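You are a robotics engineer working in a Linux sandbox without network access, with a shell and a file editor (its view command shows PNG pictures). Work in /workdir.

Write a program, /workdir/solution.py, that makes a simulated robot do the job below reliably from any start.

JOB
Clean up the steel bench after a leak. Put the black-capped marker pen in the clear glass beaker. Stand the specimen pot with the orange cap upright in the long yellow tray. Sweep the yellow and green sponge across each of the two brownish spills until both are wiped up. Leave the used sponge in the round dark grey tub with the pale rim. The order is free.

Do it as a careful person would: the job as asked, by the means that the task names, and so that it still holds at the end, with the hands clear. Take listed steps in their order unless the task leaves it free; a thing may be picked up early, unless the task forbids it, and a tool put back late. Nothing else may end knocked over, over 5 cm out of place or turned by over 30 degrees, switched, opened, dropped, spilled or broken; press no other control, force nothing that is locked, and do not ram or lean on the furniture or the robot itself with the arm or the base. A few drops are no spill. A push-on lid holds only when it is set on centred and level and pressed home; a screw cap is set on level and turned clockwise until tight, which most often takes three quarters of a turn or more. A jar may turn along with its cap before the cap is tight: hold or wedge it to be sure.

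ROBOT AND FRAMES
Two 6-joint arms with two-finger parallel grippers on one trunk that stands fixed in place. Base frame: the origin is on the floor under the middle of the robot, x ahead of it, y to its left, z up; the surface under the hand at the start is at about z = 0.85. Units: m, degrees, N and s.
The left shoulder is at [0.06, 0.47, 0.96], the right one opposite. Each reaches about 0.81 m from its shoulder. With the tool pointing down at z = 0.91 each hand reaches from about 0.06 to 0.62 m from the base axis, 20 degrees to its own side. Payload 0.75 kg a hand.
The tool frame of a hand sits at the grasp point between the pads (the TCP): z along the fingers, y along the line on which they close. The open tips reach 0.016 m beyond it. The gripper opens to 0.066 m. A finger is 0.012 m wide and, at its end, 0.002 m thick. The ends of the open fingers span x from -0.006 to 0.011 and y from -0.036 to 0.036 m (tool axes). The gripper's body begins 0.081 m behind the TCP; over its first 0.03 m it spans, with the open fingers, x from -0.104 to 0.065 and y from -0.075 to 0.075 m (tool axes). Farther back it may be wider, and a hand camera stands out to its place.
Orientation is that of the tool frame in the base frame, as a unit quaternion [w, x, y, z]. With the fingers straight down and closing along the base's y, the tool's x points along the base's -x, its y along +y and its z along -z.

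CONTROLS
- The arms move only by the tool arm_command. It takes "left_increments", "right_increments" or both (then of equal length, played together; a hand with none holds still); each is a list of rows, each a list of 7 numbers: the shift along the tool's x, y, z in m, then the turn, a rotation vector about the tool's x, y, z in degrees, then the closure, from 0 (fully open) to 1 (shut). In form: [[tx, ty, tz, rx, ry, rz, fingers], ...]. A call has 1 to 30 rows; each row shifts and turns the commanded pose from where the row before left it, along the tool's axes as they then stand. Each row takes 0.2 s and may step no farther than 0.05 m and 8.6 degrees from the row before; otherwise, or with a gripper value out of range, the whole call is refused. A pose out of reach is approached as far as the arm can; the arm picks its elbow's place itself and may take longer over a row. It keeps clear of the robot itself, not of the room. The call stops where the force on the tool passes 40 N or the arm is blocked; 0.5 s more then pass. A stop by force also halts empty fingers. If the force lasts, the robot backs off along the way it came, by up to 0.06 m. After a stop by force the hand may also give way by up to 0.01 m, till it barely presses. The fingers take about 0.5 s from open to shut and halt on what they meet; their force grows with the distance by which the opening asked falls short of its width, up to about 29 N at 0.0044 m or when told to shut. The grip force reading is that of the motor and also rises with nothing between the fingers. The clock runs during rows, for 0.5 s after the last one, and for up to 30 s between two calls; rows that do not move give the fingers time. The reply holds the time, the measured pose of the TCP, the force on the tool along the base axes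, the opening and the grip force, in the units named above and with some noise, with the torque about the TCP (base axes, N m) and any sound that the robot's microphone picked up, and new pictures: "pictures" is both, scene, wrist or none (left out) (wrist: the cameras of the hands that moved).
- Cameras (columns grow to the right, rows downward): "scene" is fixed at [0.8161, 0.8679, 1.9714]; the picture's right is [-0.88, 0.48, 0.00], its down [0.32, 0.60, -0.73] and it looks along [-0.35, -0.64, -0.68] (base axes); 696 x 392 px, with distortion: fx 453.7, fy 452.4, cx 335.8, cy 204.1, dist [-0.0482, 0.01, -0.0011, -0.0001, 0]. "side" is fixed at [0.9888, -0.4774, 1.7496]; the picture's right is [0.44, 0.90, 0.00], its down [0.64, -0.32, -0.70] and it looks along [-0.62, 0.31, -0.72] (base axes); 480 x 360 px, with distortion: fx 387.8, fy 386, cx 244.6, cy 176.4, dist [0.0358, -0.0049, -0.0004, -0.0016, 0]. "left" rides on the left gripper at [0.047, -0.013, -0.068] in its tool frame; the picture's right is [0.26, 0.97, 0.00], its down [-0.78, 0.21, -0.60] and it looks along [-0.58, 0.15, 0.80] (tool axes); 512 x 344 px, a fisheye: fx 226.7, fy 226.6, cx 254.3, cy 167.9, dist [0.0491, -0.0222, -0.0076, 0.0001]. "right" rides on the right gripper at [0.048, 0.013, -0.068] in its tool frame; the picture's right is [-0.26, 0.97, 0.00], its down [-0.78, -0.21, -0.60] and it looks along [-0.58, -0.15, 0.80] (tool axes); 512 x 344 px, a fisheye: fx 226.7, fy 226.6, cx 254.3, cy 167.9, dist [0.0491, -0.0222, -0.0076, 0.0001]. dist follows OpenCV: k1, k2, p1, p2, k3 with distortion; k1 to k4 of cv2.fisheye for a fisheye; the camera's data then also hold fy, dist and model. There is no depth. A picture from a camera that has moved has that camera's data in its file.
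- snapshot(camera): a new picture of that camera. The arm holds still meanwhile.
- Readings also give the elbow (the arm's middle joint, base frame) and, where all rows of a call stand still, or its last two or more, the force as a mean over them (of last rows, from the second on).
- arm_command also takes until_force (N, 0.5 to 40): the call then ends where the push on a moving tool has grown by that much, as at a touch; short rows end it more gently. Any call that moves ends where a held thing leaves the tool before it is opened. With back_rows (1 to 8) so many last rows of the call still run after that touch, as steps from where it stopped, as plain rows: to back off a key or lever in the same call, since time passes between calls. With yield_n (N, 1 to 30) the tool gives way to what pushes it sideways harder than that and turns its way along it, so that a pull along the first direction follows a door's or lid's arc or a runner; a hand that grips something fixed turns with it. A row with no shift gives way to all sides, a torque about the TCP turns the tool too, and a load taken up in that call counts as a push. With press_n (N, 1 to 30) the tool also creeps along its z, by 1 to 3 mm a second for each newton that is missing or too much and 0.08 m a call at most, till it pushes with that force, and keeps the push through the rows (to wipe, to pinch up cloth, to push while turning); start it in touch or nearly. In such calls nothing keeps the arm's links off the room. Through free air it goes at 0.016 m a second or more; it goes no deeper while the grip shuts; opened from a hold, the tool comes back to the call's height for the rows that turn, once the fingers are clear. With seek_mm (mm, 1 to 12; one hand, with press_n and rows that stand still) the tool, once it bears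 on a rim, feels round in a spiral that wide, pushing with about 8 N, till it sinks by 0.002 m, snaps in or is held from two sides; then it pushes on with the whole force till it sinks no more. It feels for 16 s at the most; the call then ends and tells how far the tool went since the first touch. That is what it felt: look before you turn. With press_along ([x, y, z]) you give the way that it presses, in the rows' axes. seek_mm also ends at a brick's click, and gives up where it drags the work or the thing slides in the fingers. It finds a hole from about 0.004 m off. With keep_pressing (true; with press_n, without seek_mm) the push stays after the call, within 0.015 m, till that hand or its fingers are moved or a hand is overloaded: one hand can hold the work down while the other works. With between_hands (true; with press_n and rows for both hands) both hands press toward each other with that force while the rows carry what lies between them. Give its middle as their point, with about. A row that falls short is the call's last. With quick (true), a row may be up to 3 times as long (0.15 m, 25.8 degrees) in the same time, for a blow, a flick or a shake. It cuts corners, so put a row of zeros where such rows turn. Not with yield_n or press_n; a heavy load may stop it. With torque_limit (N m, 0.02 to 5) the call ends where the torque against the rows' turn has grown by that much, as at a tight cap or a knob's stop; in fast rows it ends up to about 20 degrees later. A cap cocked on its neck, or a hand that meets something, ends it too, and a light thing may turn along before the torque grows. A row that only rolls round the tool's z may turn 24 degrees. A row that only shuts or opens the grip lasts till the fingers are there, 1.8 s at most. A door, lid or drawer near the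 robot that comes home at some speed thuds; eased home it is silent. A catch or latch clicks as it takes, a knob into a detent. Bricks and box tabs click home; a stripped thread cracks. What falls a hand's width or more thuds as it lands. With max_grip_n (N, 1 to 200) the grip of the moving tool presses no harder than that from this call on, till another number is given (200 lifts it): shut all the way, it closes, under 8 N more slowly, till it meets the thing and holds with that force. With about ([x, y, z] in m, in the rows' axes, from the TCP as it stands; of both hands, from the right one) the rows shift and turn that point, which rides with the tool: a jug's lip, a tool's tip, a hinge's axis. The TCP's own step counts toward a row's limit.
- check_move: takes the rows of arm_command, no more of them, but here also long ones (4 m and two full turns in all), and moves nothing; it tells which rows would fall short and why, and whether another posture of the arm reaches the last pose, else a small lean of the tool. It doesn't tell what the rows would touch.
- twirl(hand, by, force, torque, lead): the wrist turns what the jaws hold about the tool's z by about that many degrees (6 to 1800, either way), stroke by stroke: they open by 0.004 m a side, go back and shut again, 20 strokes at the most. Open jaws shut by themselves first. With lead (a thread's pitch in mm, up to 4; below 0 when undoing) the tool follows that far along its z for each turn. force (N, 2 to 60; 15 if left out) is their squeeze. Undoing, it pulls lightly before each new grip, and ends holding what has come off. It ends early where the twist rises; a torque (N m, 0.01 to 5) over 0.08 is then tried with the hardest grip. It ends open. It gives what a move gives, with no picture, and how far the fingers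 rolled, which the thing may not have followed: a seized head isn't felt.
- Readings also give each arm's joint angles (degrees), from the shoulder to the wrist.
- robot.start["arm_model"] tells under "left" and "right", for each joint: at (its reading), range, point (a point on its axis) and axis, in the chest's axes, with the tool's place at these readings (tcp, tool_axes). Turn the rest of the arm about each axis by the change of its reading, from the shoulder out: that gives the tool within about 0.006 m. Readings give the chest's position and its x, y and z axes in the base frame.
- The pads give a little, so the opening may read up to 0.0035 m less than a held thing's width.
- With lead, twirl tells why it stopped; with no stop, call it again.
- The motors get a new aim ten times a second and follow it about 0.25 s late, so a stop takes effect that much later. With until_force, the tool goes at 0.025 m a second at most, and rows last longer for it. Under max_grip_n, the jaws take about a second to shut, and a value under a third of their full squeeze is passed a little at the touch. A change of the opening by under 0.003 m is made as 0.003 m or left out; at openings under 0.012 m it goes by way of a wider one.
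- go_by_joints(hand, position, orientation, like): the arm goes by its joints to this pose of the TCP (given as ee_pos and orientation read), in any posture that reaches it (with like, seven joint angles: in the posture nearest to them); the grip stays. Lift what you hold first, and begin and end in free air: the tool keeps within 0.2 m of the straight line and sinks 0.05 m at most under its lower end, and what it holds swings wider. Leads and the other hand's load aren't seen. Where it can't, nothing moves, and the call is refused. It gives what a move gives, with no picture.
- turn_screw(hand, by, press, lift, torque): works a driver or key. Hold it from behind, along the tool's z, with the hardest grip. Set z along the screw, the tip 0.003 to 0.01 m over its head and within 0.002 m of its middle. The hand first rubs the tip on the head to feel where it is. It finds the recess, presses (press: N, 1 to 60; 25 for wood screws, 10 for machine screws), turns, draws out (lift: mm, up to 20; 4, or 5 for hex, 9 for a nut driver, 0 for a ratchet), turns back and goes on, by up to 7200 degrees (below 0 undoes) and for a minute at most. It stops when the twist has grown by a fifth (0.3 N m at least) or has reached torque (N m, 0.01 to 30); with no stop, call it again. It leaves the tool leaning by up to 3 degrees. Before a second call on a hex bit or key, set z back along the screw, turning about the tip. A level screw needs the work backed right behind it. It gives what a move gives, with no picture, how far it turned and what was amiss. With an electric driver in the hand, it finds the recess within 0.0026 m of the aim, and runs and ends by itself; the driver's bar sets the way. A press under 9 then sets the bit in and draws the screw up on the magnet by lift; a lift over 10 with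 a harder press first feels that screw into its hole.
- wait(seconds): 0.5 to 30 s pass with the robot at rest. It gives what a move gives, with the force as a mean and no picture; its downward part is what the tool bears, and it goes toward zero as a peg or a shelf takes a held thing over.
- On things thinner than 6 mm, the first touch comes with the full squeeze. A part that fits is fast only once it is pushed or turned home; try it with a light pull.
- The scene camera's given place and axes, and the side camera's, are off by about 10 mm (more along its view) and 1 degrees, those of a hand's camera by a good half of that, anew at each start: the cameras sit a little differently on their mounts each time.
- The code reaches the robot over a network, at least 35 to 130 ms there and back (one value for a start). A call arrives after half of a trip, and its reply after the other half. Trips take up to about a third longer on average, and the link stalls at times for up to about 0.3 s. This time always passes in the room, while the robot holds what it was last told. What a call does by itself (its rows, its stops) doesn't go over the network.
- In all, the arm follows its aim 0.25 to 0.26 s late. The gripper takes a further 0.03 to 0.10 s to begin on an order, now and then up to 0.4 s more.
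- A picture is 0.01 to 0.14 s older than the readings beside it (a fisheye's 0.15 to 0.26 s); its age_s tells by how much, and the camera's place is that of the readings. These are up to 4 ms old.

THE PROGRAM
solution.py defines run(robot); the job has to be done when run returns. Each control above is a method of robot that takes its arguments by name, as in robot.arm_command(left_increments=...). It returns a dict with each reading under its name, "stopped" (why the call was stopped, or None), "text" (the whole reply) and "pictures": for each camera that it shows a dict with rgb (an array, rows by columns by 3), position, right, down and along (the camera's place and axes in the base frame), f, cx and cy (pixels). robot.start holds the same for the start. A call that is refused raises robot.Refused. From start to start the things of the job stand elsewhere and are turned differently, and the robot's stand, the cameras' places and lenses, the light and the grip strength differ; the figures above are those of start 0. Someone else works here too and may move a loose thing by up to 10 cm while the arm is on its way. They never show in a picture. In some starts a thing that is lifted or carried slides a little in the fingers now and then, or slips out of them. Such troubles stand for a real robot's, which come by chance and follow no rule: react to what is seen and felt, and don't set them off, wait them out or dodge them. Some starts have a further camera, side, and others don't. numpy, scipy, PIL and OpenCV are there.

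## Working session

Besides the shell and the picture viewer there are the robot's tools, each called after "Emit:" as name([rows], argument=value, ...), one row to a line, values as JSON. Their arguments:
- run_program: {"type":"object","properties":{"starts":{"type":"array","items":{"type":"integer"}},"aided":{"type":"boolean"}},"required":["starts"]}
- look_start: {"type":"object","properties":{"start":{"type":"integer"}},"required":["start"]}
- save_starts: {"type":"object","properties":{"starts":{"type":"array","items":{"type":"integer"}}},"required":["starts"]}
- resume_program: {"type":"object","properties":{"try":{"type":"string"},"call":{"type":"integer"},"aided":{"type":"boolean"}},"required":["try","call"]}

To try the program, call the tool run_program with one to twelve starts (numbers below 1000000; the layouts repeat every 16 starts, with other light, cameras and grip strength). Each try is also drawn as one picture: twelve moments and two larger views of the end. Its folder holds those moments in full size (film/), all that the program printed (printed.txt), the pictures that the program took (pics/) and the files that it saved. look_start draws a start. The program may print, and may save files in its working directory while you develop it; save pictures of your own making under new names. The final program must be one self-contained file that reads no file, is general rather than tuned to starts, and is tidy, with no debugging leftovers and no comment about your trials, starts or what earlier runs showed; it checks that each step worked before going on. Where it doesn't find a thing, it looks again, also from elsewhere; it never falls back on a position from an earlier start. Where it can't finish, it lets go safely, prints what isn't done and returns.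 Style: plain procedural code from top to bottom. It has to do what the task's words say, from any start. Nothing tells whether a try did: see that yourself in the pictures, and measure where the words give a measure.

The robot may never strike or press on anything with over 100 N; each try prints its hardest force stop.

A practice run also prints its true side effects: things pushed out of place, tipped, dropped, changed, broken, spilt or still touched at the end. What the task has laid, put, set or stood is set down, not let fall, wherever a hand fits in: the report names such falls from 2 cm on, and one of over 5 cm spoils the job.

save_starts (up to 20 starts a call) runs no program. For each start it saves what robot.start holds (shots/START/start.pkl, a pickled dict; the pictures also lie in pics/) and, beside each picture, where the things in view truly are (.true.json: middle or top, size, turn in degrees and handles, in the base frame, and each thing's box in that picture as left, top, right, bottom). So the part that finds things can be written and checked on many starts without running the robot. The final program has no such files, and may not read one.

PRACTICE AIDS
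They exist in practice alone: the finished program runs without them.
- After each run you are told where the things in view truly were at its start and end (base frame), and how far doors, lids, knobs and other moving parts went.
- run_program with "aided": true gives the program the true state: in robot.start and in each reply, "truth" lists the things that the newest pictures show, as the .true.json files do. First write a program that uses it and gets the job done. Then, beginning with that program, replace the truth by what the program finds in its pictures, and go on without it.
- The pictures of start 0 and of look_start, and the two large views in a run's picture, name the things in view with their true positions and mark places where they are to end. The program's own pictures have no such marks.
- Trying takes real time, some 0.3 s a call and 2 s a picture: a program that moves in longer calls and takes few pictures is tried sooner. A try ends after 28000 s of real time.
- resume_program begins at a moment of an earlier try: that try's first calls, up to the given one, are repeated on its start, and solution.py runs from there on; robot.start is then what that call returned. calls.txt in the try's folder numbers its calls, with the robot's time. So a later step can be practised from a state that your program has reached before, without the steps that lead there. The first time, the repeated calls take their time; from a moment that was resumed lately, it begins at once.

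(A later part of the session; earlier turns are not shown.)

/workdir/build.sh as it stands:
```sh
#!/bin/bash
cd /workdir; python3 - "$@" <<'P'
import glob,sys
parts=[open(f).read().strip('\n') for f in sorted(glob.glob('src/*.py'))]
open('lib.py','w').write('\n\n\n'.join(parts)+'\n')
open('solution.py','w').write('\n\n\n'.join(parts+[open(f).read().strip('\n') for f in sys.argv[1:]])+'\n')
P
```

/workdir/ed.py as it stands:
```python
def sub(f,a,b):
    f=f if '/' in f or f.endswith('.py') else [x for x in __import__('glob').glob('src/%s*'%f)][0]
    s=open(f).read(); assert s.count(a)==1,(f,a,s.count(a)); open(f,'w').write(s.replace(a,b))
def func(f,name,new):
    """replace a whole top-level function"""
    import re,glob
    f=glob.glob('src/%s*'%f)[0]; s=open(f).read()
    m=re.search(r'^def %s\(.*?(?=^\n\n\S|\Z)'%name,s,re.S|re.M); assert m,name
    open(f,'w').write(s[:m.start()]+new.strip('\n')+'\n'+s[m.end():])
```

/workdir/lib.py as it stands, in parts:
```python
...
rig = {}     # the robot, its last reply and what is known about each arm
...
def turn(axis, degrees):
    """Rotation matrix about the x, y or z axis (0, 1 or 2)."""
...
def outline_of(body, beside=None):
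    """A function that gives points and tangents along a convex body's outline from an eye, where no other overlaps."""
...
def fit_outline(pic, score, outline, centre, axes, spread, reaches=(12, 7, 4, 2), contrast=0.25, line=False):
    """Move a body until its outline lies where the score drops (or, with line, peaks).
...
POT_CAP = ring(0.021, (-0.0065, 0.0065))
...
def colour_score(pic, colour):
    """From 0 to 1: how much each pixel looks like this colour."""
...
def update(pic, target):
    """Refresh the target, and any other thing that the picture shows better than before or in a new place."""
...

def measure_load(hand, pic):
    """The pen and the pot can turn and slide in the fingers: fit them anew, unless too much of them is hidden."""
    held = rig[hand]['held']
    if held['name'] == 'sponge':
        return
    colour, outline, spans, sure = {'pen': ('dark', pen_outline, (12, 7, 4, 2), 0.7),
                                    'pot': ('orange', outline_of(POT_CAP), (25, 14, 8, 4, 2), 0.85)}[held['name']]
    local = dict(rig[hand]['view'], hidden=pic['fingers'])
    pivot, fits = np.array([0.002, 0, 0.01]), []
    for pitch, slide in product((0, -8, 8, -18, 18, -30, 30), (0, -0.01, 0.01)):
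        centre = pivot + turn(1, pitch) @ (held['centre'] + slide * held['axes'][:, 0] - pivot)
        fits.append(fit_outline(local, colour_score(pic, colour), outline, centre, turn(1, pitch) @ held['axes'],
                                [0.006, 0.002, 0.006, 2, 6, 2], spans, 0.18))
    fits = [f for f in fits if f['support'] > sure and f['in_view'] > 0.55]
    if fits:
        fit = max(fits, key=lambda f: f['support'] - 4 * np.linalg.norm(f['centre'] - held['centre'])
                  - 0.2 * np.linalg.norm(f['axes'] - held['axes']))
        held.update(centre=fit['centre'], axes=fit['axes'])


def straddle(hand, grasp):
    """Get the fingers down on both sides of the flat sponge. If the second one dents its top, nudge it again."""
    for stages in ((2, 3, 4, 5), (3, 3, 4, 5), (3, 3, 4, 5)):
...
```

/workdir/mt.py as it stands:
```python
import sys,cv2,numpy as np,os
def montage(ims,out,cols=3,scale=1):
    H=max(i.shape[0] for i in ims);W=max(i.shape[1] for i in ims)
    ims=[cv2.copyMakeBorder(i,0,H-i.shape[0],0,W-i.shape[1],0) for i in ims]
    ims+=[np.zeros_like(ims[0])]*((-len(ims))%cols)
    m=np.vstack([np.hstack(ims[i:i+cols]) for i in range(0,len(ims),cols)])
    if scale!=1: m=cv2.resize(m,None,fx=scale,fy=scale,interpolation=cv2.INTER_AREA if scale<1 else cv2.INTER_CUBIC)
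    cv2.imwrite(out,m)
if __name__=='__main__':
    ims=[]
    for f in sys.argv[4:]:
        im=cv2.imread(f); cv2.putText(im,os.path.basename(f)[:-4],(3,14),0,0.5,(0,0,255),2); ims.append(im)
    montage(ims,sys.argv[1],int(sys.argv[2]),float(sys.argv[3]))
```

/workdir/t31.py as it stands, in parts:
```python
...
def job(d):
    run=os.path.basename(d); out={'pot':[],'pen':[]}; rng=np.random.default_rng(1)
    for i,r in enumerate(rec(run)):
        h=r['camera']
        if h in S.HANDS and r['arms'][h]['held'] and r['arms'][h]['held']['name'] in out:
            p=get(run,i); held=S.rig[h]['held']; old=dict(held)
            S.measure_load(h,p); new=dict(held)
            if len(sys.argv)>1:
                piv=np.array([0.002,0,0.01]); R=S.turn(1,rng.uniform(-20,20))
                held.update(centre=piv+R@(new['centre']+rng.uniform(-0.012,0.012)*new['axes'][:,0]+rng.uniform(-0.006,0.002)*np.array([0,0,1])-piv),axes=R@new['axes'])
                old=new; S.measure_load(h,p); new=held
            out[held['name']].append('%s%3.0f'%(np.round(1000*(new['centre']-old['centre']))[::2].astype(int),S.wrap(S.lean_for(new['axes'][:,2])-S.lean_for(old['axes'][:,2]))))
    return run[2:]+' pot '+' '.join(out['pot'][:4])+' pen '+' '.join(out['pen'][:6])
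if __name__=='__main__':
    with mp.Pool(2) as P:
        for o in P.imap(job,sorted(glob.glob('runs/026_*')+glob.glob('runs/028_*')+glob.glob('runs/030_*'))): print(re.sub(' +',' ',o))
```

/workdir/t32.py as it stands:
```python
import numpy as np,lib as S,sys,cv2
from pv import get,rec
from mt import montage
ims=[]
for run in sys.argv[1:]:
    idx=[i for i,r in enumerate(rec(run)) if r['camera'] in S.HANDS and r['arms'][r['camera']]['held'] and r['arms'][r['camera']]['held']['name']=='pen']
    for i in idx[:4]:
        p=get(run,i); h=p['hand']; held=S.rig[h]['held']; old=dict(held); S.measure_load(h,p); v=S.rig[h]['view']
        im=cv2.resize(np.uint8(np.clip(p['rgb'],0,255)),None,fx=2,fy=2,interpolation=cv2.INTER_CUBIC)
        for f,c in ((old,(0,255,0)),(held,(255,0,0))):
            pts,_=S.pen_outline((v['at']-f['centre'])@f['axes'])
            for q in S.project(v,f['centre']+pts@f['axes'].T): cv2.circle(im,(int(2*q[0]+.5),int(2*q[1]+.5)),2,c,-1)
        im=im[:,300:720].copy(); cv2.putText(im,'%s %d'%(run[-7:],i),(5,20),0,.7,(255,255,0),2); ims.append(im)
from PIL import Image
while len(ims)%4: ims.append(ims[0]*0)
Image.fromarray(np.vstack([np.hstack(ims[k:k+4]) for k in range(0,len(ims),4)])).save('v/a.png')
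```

View /workdir/v/a.png

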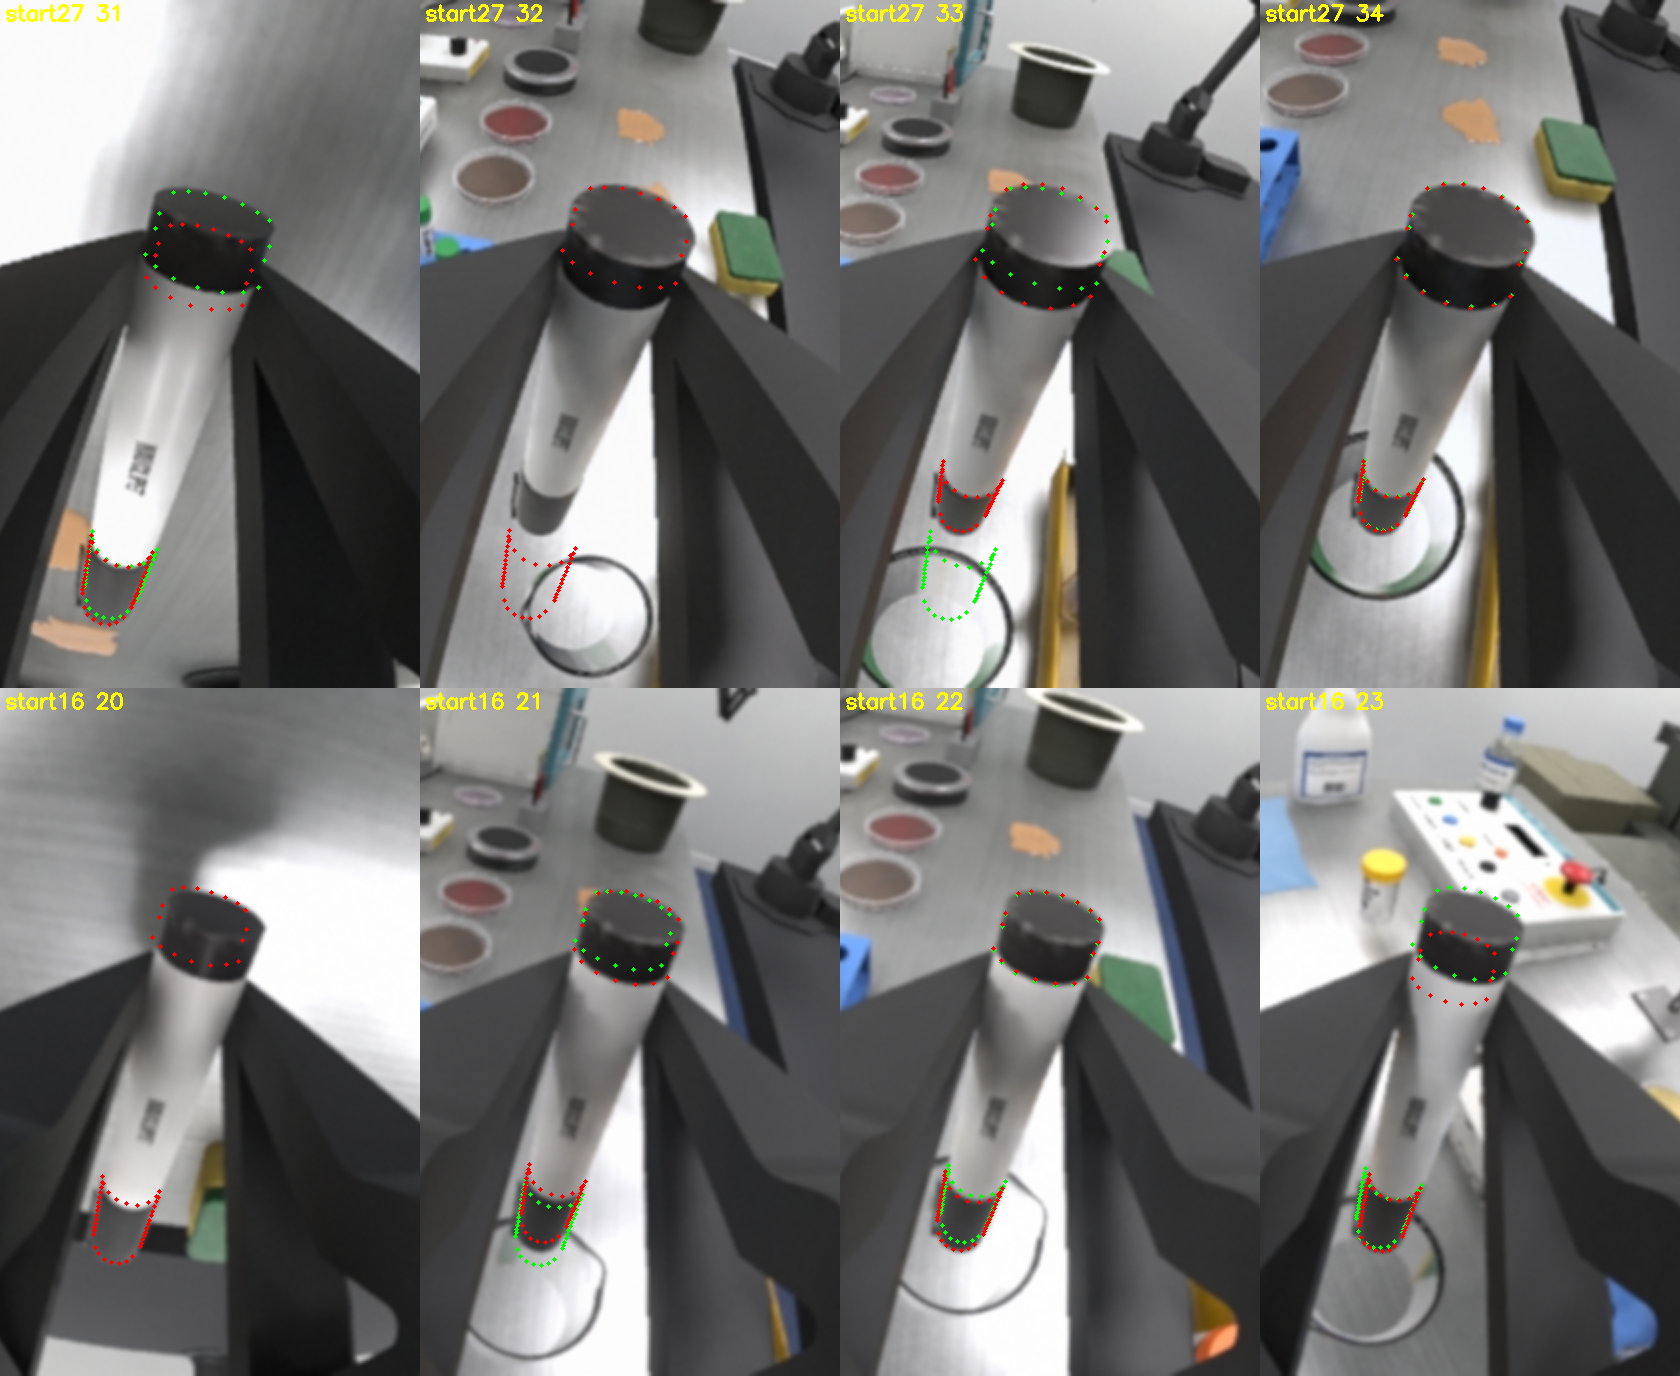

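```bash
cd /workdir && python3 - <<'E'
from ed import *
func('80','measure_load','''
def measure_load(hand, pic):
    """The pen and the pot can turn and slide in the fingers: fit them anew, unless too much of them is hidden."""
    held = rig[hand]['held']
    if held['name'] == 'sponge':
        return
    colour, outline, spans, sure = {'pen': ('dark', pen_outline, (16, 9, 5, 3, 2), 0.55),
                                    'pot': ('orange', outline_of(POT_CAP), (25, 14, 8, 4, 2), 0.85)}[held['name']]
    local = dict(rig[hand]['view'], hidden=pic['fingers'])
    pads, fits = np.array([0.002, 0, 0.009]), []
    for pitch, slide in product((0, -7, 7, -14, 14, -22, 22, -32, 32), (0, -0.005, 0.005, -0.012, 0.012)):
        centre = pads + turn(1, pitch) @ (held['centre'] + slide * held['axes'][:, 0] - pads)
        fit = fit_outline(local, colour_score(pic, colour), outline, centre, turn(1, pitch) @ held['axes'],
                          [0.006, 0.002, 0.004, 2, 6, 2], spans, 0.18)
        off_pads = np.linalg.norm(np.cross(fit['centre'] - pads, fit['axes'][:, 0]))
        if fit['support'] > sure and fit['in_view'] > 0.55 and (held['name'] == 'pot' or off_pads < 0.007):
            change = 3 * np.linalg.norm(fit['centre'] - held['centre']) + 0.1 * np.linalg.norm(fit['axes'] - held['axes'])
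            fits.append(dict(fit, merit=fit['support'] - change))
    if fits:
        best = max(fits, key=lambda fit: fit['merit'])
        held.update(centre=best['centre'], axes=best['axes'])
''')
s=open('t31.py').read().replace("rng.uniform(-0.006,0.002)","rng.uniform(-0.003,0.002)").replace("glob.glob('runs/026_*')+","glob.glob('runs/027_*')+").replace("' pot '+' '.join(out['pot'][:4])+","")
open('t31.py','w').write(s)
E
./build.sh debug.py; time python3 t31.py; python3 t31.py x
```

```text
7_start18 pen [-1 0] -1 [-1 0] -0 [1 0] 0 [1 0] 1 [1 1] -2 [0 0] 0
7_start22 pen [-1 -1] 2 [0 0] 0 [0 0] -0
7_start25 pen [ 4 -3] -1 [0 2] 1 [0 0] 0 [0 0] -0
7_start28 pen [0 0] 0 [ -3 -16] -9 [ -3 -15] -9 [0 0] 0
7_start29 pen [ 1 -2] 0 [0 1] -0 [0 1] -0
7_start30 pen [20 18] 25 [2 1] 3 [0 0] -0
8_start16 pen [ 2 -3] 4 [2 0] 6 [ 0 -2] -1 [0 0] 1 [-1 0] 0
8_start17 pen [0 0] -1 [ 0 -1] -1 [0 0] -1 [ 0 -1] -1 [ 0 -1] -1
8_start19 pen [0 0] 0 [0 0] 0 [0 0] 0 [0 0] 0 [0 0] 0
8_start20 pen [-10 18] -1 [0 0] -1 [2 0] -1 [0 0] -0
8_start21 pen 
8_start23 pen [ 1 -1] -1 [1 0] -0 [0 0] 0
0_start21 pen [-2 3] 1 [-1 -3] 2 [ 0 -4] 2 [ 1 -5] 3
0_start24 pen [3 4] 6 [0 0] 1 [0 1] 0
0_start26 pen [1 0] -0 [0 0] -1 [-1 1] -0 [-1 1] 0 [-1 1] 0 [1 1] 2
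0_start27 pen [ 1 -1] 1 [ 2 15] 16 [ 2 15] 16 [0 0] 0
0_start31 pen [ 0 -1] -4 [-1 0] 1 [-2 4] 3 [-3 5] 3 [-1 3] 4
0_start32 pen [ 0 -1] 4 [-3 1] 2 [-3 0] 2 [1 0] 1
7_start18 pen [ 0 -1] 0 [ 1 -1] 1 [0 0] 0 [0 0] 0 [0 0] 0 [0 0] 0
7_start22 pen [0 0] 0 [0 0] -0 [0 0] -0
7_start25 pen [0 0] -0 [0 0] -0 [0 0] 0 [0 0] 0
7_start28 pen [-10 -15]-19 [ 0 -1] -0 [0 0] 0 [ 3 -10]-12
7_start29 pen [0 0] -0 [0 0] -0 [0 0] -0
7_start30 pen [0 0] 0 [0 0] -0 [0 0] -0
8_start16 pen [0 0] -0 [ 1 -6] -3 [0 0] -0 [0 0] -0 [-5 4] -3
8_start17 pen [0 0] -0 [ 0 -3] -2 [ 0 -3] -2 [0 0] -0 [0 0] -0
8_start19 pen [-3 5]-19 [-8 -5] -7 [ 8 -5] -2 [ 3 -10]-12 [-2 -5] -9
8_start20 pen [0 1] -1 [0 0] 0 [0 0] -0 [0 0] -0
8_start21 pen 
8_start23 pen [0 0] 0 [ 0 -1] -0 [0 0] -0
0_start21 pen [ 0 -2] -3 [0 0] 0 [ 1 -1] 1 [-1 1] -0
0_start24 pen [1 1] 1 [ 1 -1] 0 [0 0] 0
0_start26 pen [0 0] 0 [0 0] 0 [0 0] -0 [0 0] -1 [0 0] -0 [0 0] 0
0_start27 pen [-10 6] -5 [0 0] 0 [0 0] -0 [0 0] -0
0_start31 pen [0 0] -0 [0 0] 0 [ 3 -3] 2 [ 2 -3] 0 [-1 0] -1
0_start32 pen [0 0] 0 [ 2 -1] 2 [0 0] -0 [ 0 -2] -1
real	1m30.309s
user	2m52.231s
sys	0m0.391s
```

```bash
cd /workdir && sed -i 's/for i in idx\[:4\]:/for i in (idx[:2]+idx[-2:] if run[-2:] in ("19","28") else idx[:2]):/' t32.py && python3 t32.py 027_start28 028_start19 027_start30 028_start20 && python3 -c "
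from PIL import Image; i=Image.open('v/a.png'); i.resize((i.width*2//3,i.height*2//3)).save('v/a.png')"
```

```text
(no output)
```

View /workdir/v/a.png

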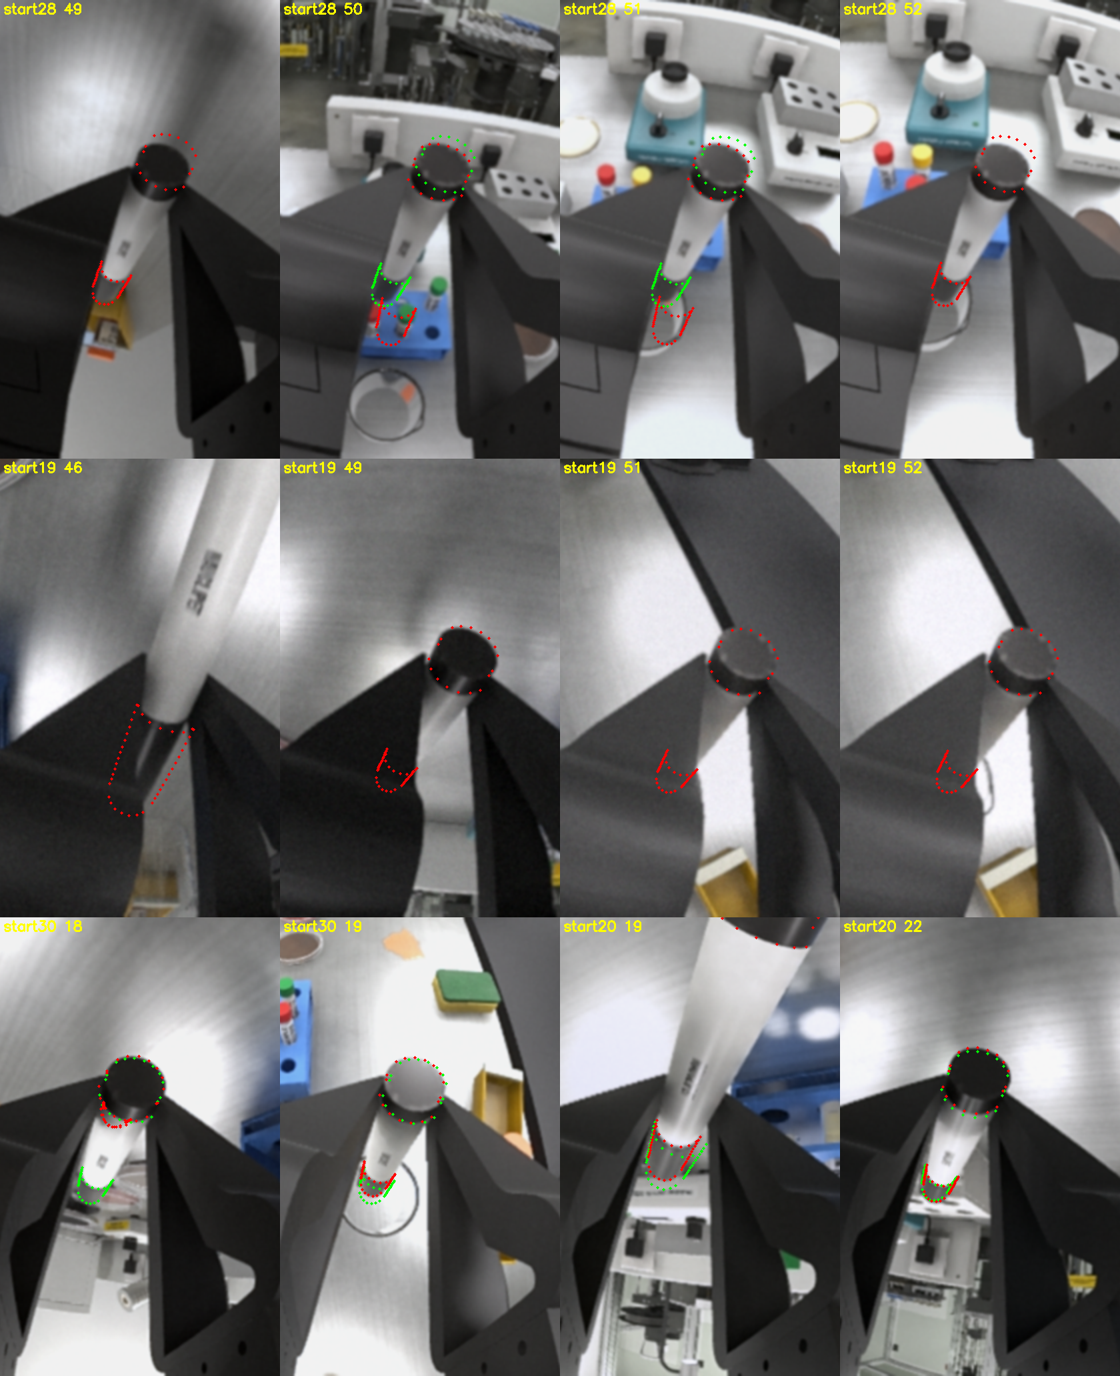

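```bash
cd /workdir && python3 - <<'E'
from ed import *
sub('80',"(16, 9, 5, 3, 2), 0.55)","(16, 9, 5, 3, 2), 0.7)")
E
./build.sh debug.py; python3 t31.py > /tmp/a; python3 t31.py x > /tmp/b; paste -d'\n' /tmp/a /tmp/b
```

```text
7_start18 pen [-1 0] -1 [-1 0] -0 [1 0] 0 [0 0] 0 [1 1] -2 [0 0] 0
7_start18 pen [ 0 -1] 0 [ 1 -1] 1 [0 0] 0 [-8 -9]-12 [0 0] 0 [0 0] 0
7_start22 pen [-1 -1] 2 [0 0] 0 [0 0] -0
7_start22 pen [0 0] 0 [0 0] -0 [0 0] -0
7_start25 pen [ 4 -3] -1 [0 2] 1 [0 0] 0 [0 0] -0
7_start25 pen [0 0] -0 [0 0] -0 [0 0] 0 [0 0] 0
7_start28 pen [0 0] 0 [ -3 -16] -9 [0 0] 0 [0 0] 0
7_start28 pen [-10 -15]-19 [-7 -6] -7 [ 8 -5] -2 [ 3 -10]-12
7_start29 pen [ 1 -2] 0 [0 0] 0 [0 0] 0
7_start29 pen [0 0] -0 [0 2] 0 [ 9 -4] -2
7_start30 pen [20 18] 25 [2 1] 3 [0 0] -0
7_start30 pen [0 0] 0 [0 0] -0 [0 0] -0
8_start16 pen [0 0] 0 [2 0] 6 [ 0 -2] -1 [0 0] 1 [-1 0] 0
8_start16 pen [-7 -8] -7 [ 9 -3] -2 [0 0] -0 [0 0] -0 [-5 4] -3
8_start17 pen [0 0] -1 [0 0] 0 [0 0] 0 [0 0] 0 [ 0 -1] -1
8_start17 pen [0 0] -0 [-8 -6] -7 [ 8 -5] -2 [ 4 -10]-12 [-1 -6] -9
8_start19 pen [0 0] 0 [0 0] 0 [0 0] 0 [0 0] 0 [0 0] 0
8_start19 pen [-3 5]-19 [-8 -5] -7 [ 8 -5] -2 [ 3 -10]-12 [-2 -5] -9
8_start20 pen [0 0] 0 [0 0] 0 [2 0] -1 [0 0] -0
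8_start20 pen [-1 6]-19 [-8 -4] -7 [0 0] -0 [0 0] -0
8_start21 pen 
8_start21 pen 
8_start23 pen [0 0] 0 [1 0] -0 [0 0] 0
8_start23 pen [ 9 -4] -2 [ 0 -1] -0 [0 0] -0
0_start21 pen [-2 3] 1 [-1 -3] 2 [0 0] 0 [0 0] 0
0_start21 pen [0 0] 0 [0 0] 0 [-9 -8]-12 [-3 -5] -9
0_start24 pen [0 0] 0 [0 0] 1 [0 1] 0
0_start24 pen [-9 -4] -7 [ 1 -1] 0 [0 0] 0
0_start26 pen [1 0] -0 [0 0] -1 [-1 1] -0 [-1 1] 0 [0 0] 0 [0 0] 0
0_start26 pen [0 0] 0 [0 0] 0 [-9 0] -2 [0 0] -1 [-2 -5] -9 [11 10] 18
0_start27 pen [ 1 -1] 1 [ 2 15] 16 [ 2 15] 16 [0 0] 0
0_start27 pen [-10 6] -5 [0 0] 0 [0 0] -0 [0 0] -0
0_start31 pen [ 0 -1] -4 [0 0] 0 [-2 4] 3 [-3 5] 3 [-1 3] 4
0_start31 pen [0 0] -0 [-8 -6] -7 [ 3 -3] 2 [ 2 -3] 0 [-1 0] -1
0_start32 pen [0 0] 0 [-3 1] 2 [-3 0] 2 [1 0] 1
0_start32 pen [-6 -8] -7 [ 2 -1] 2 [0 0] -0 [ 0 -2] -1
```

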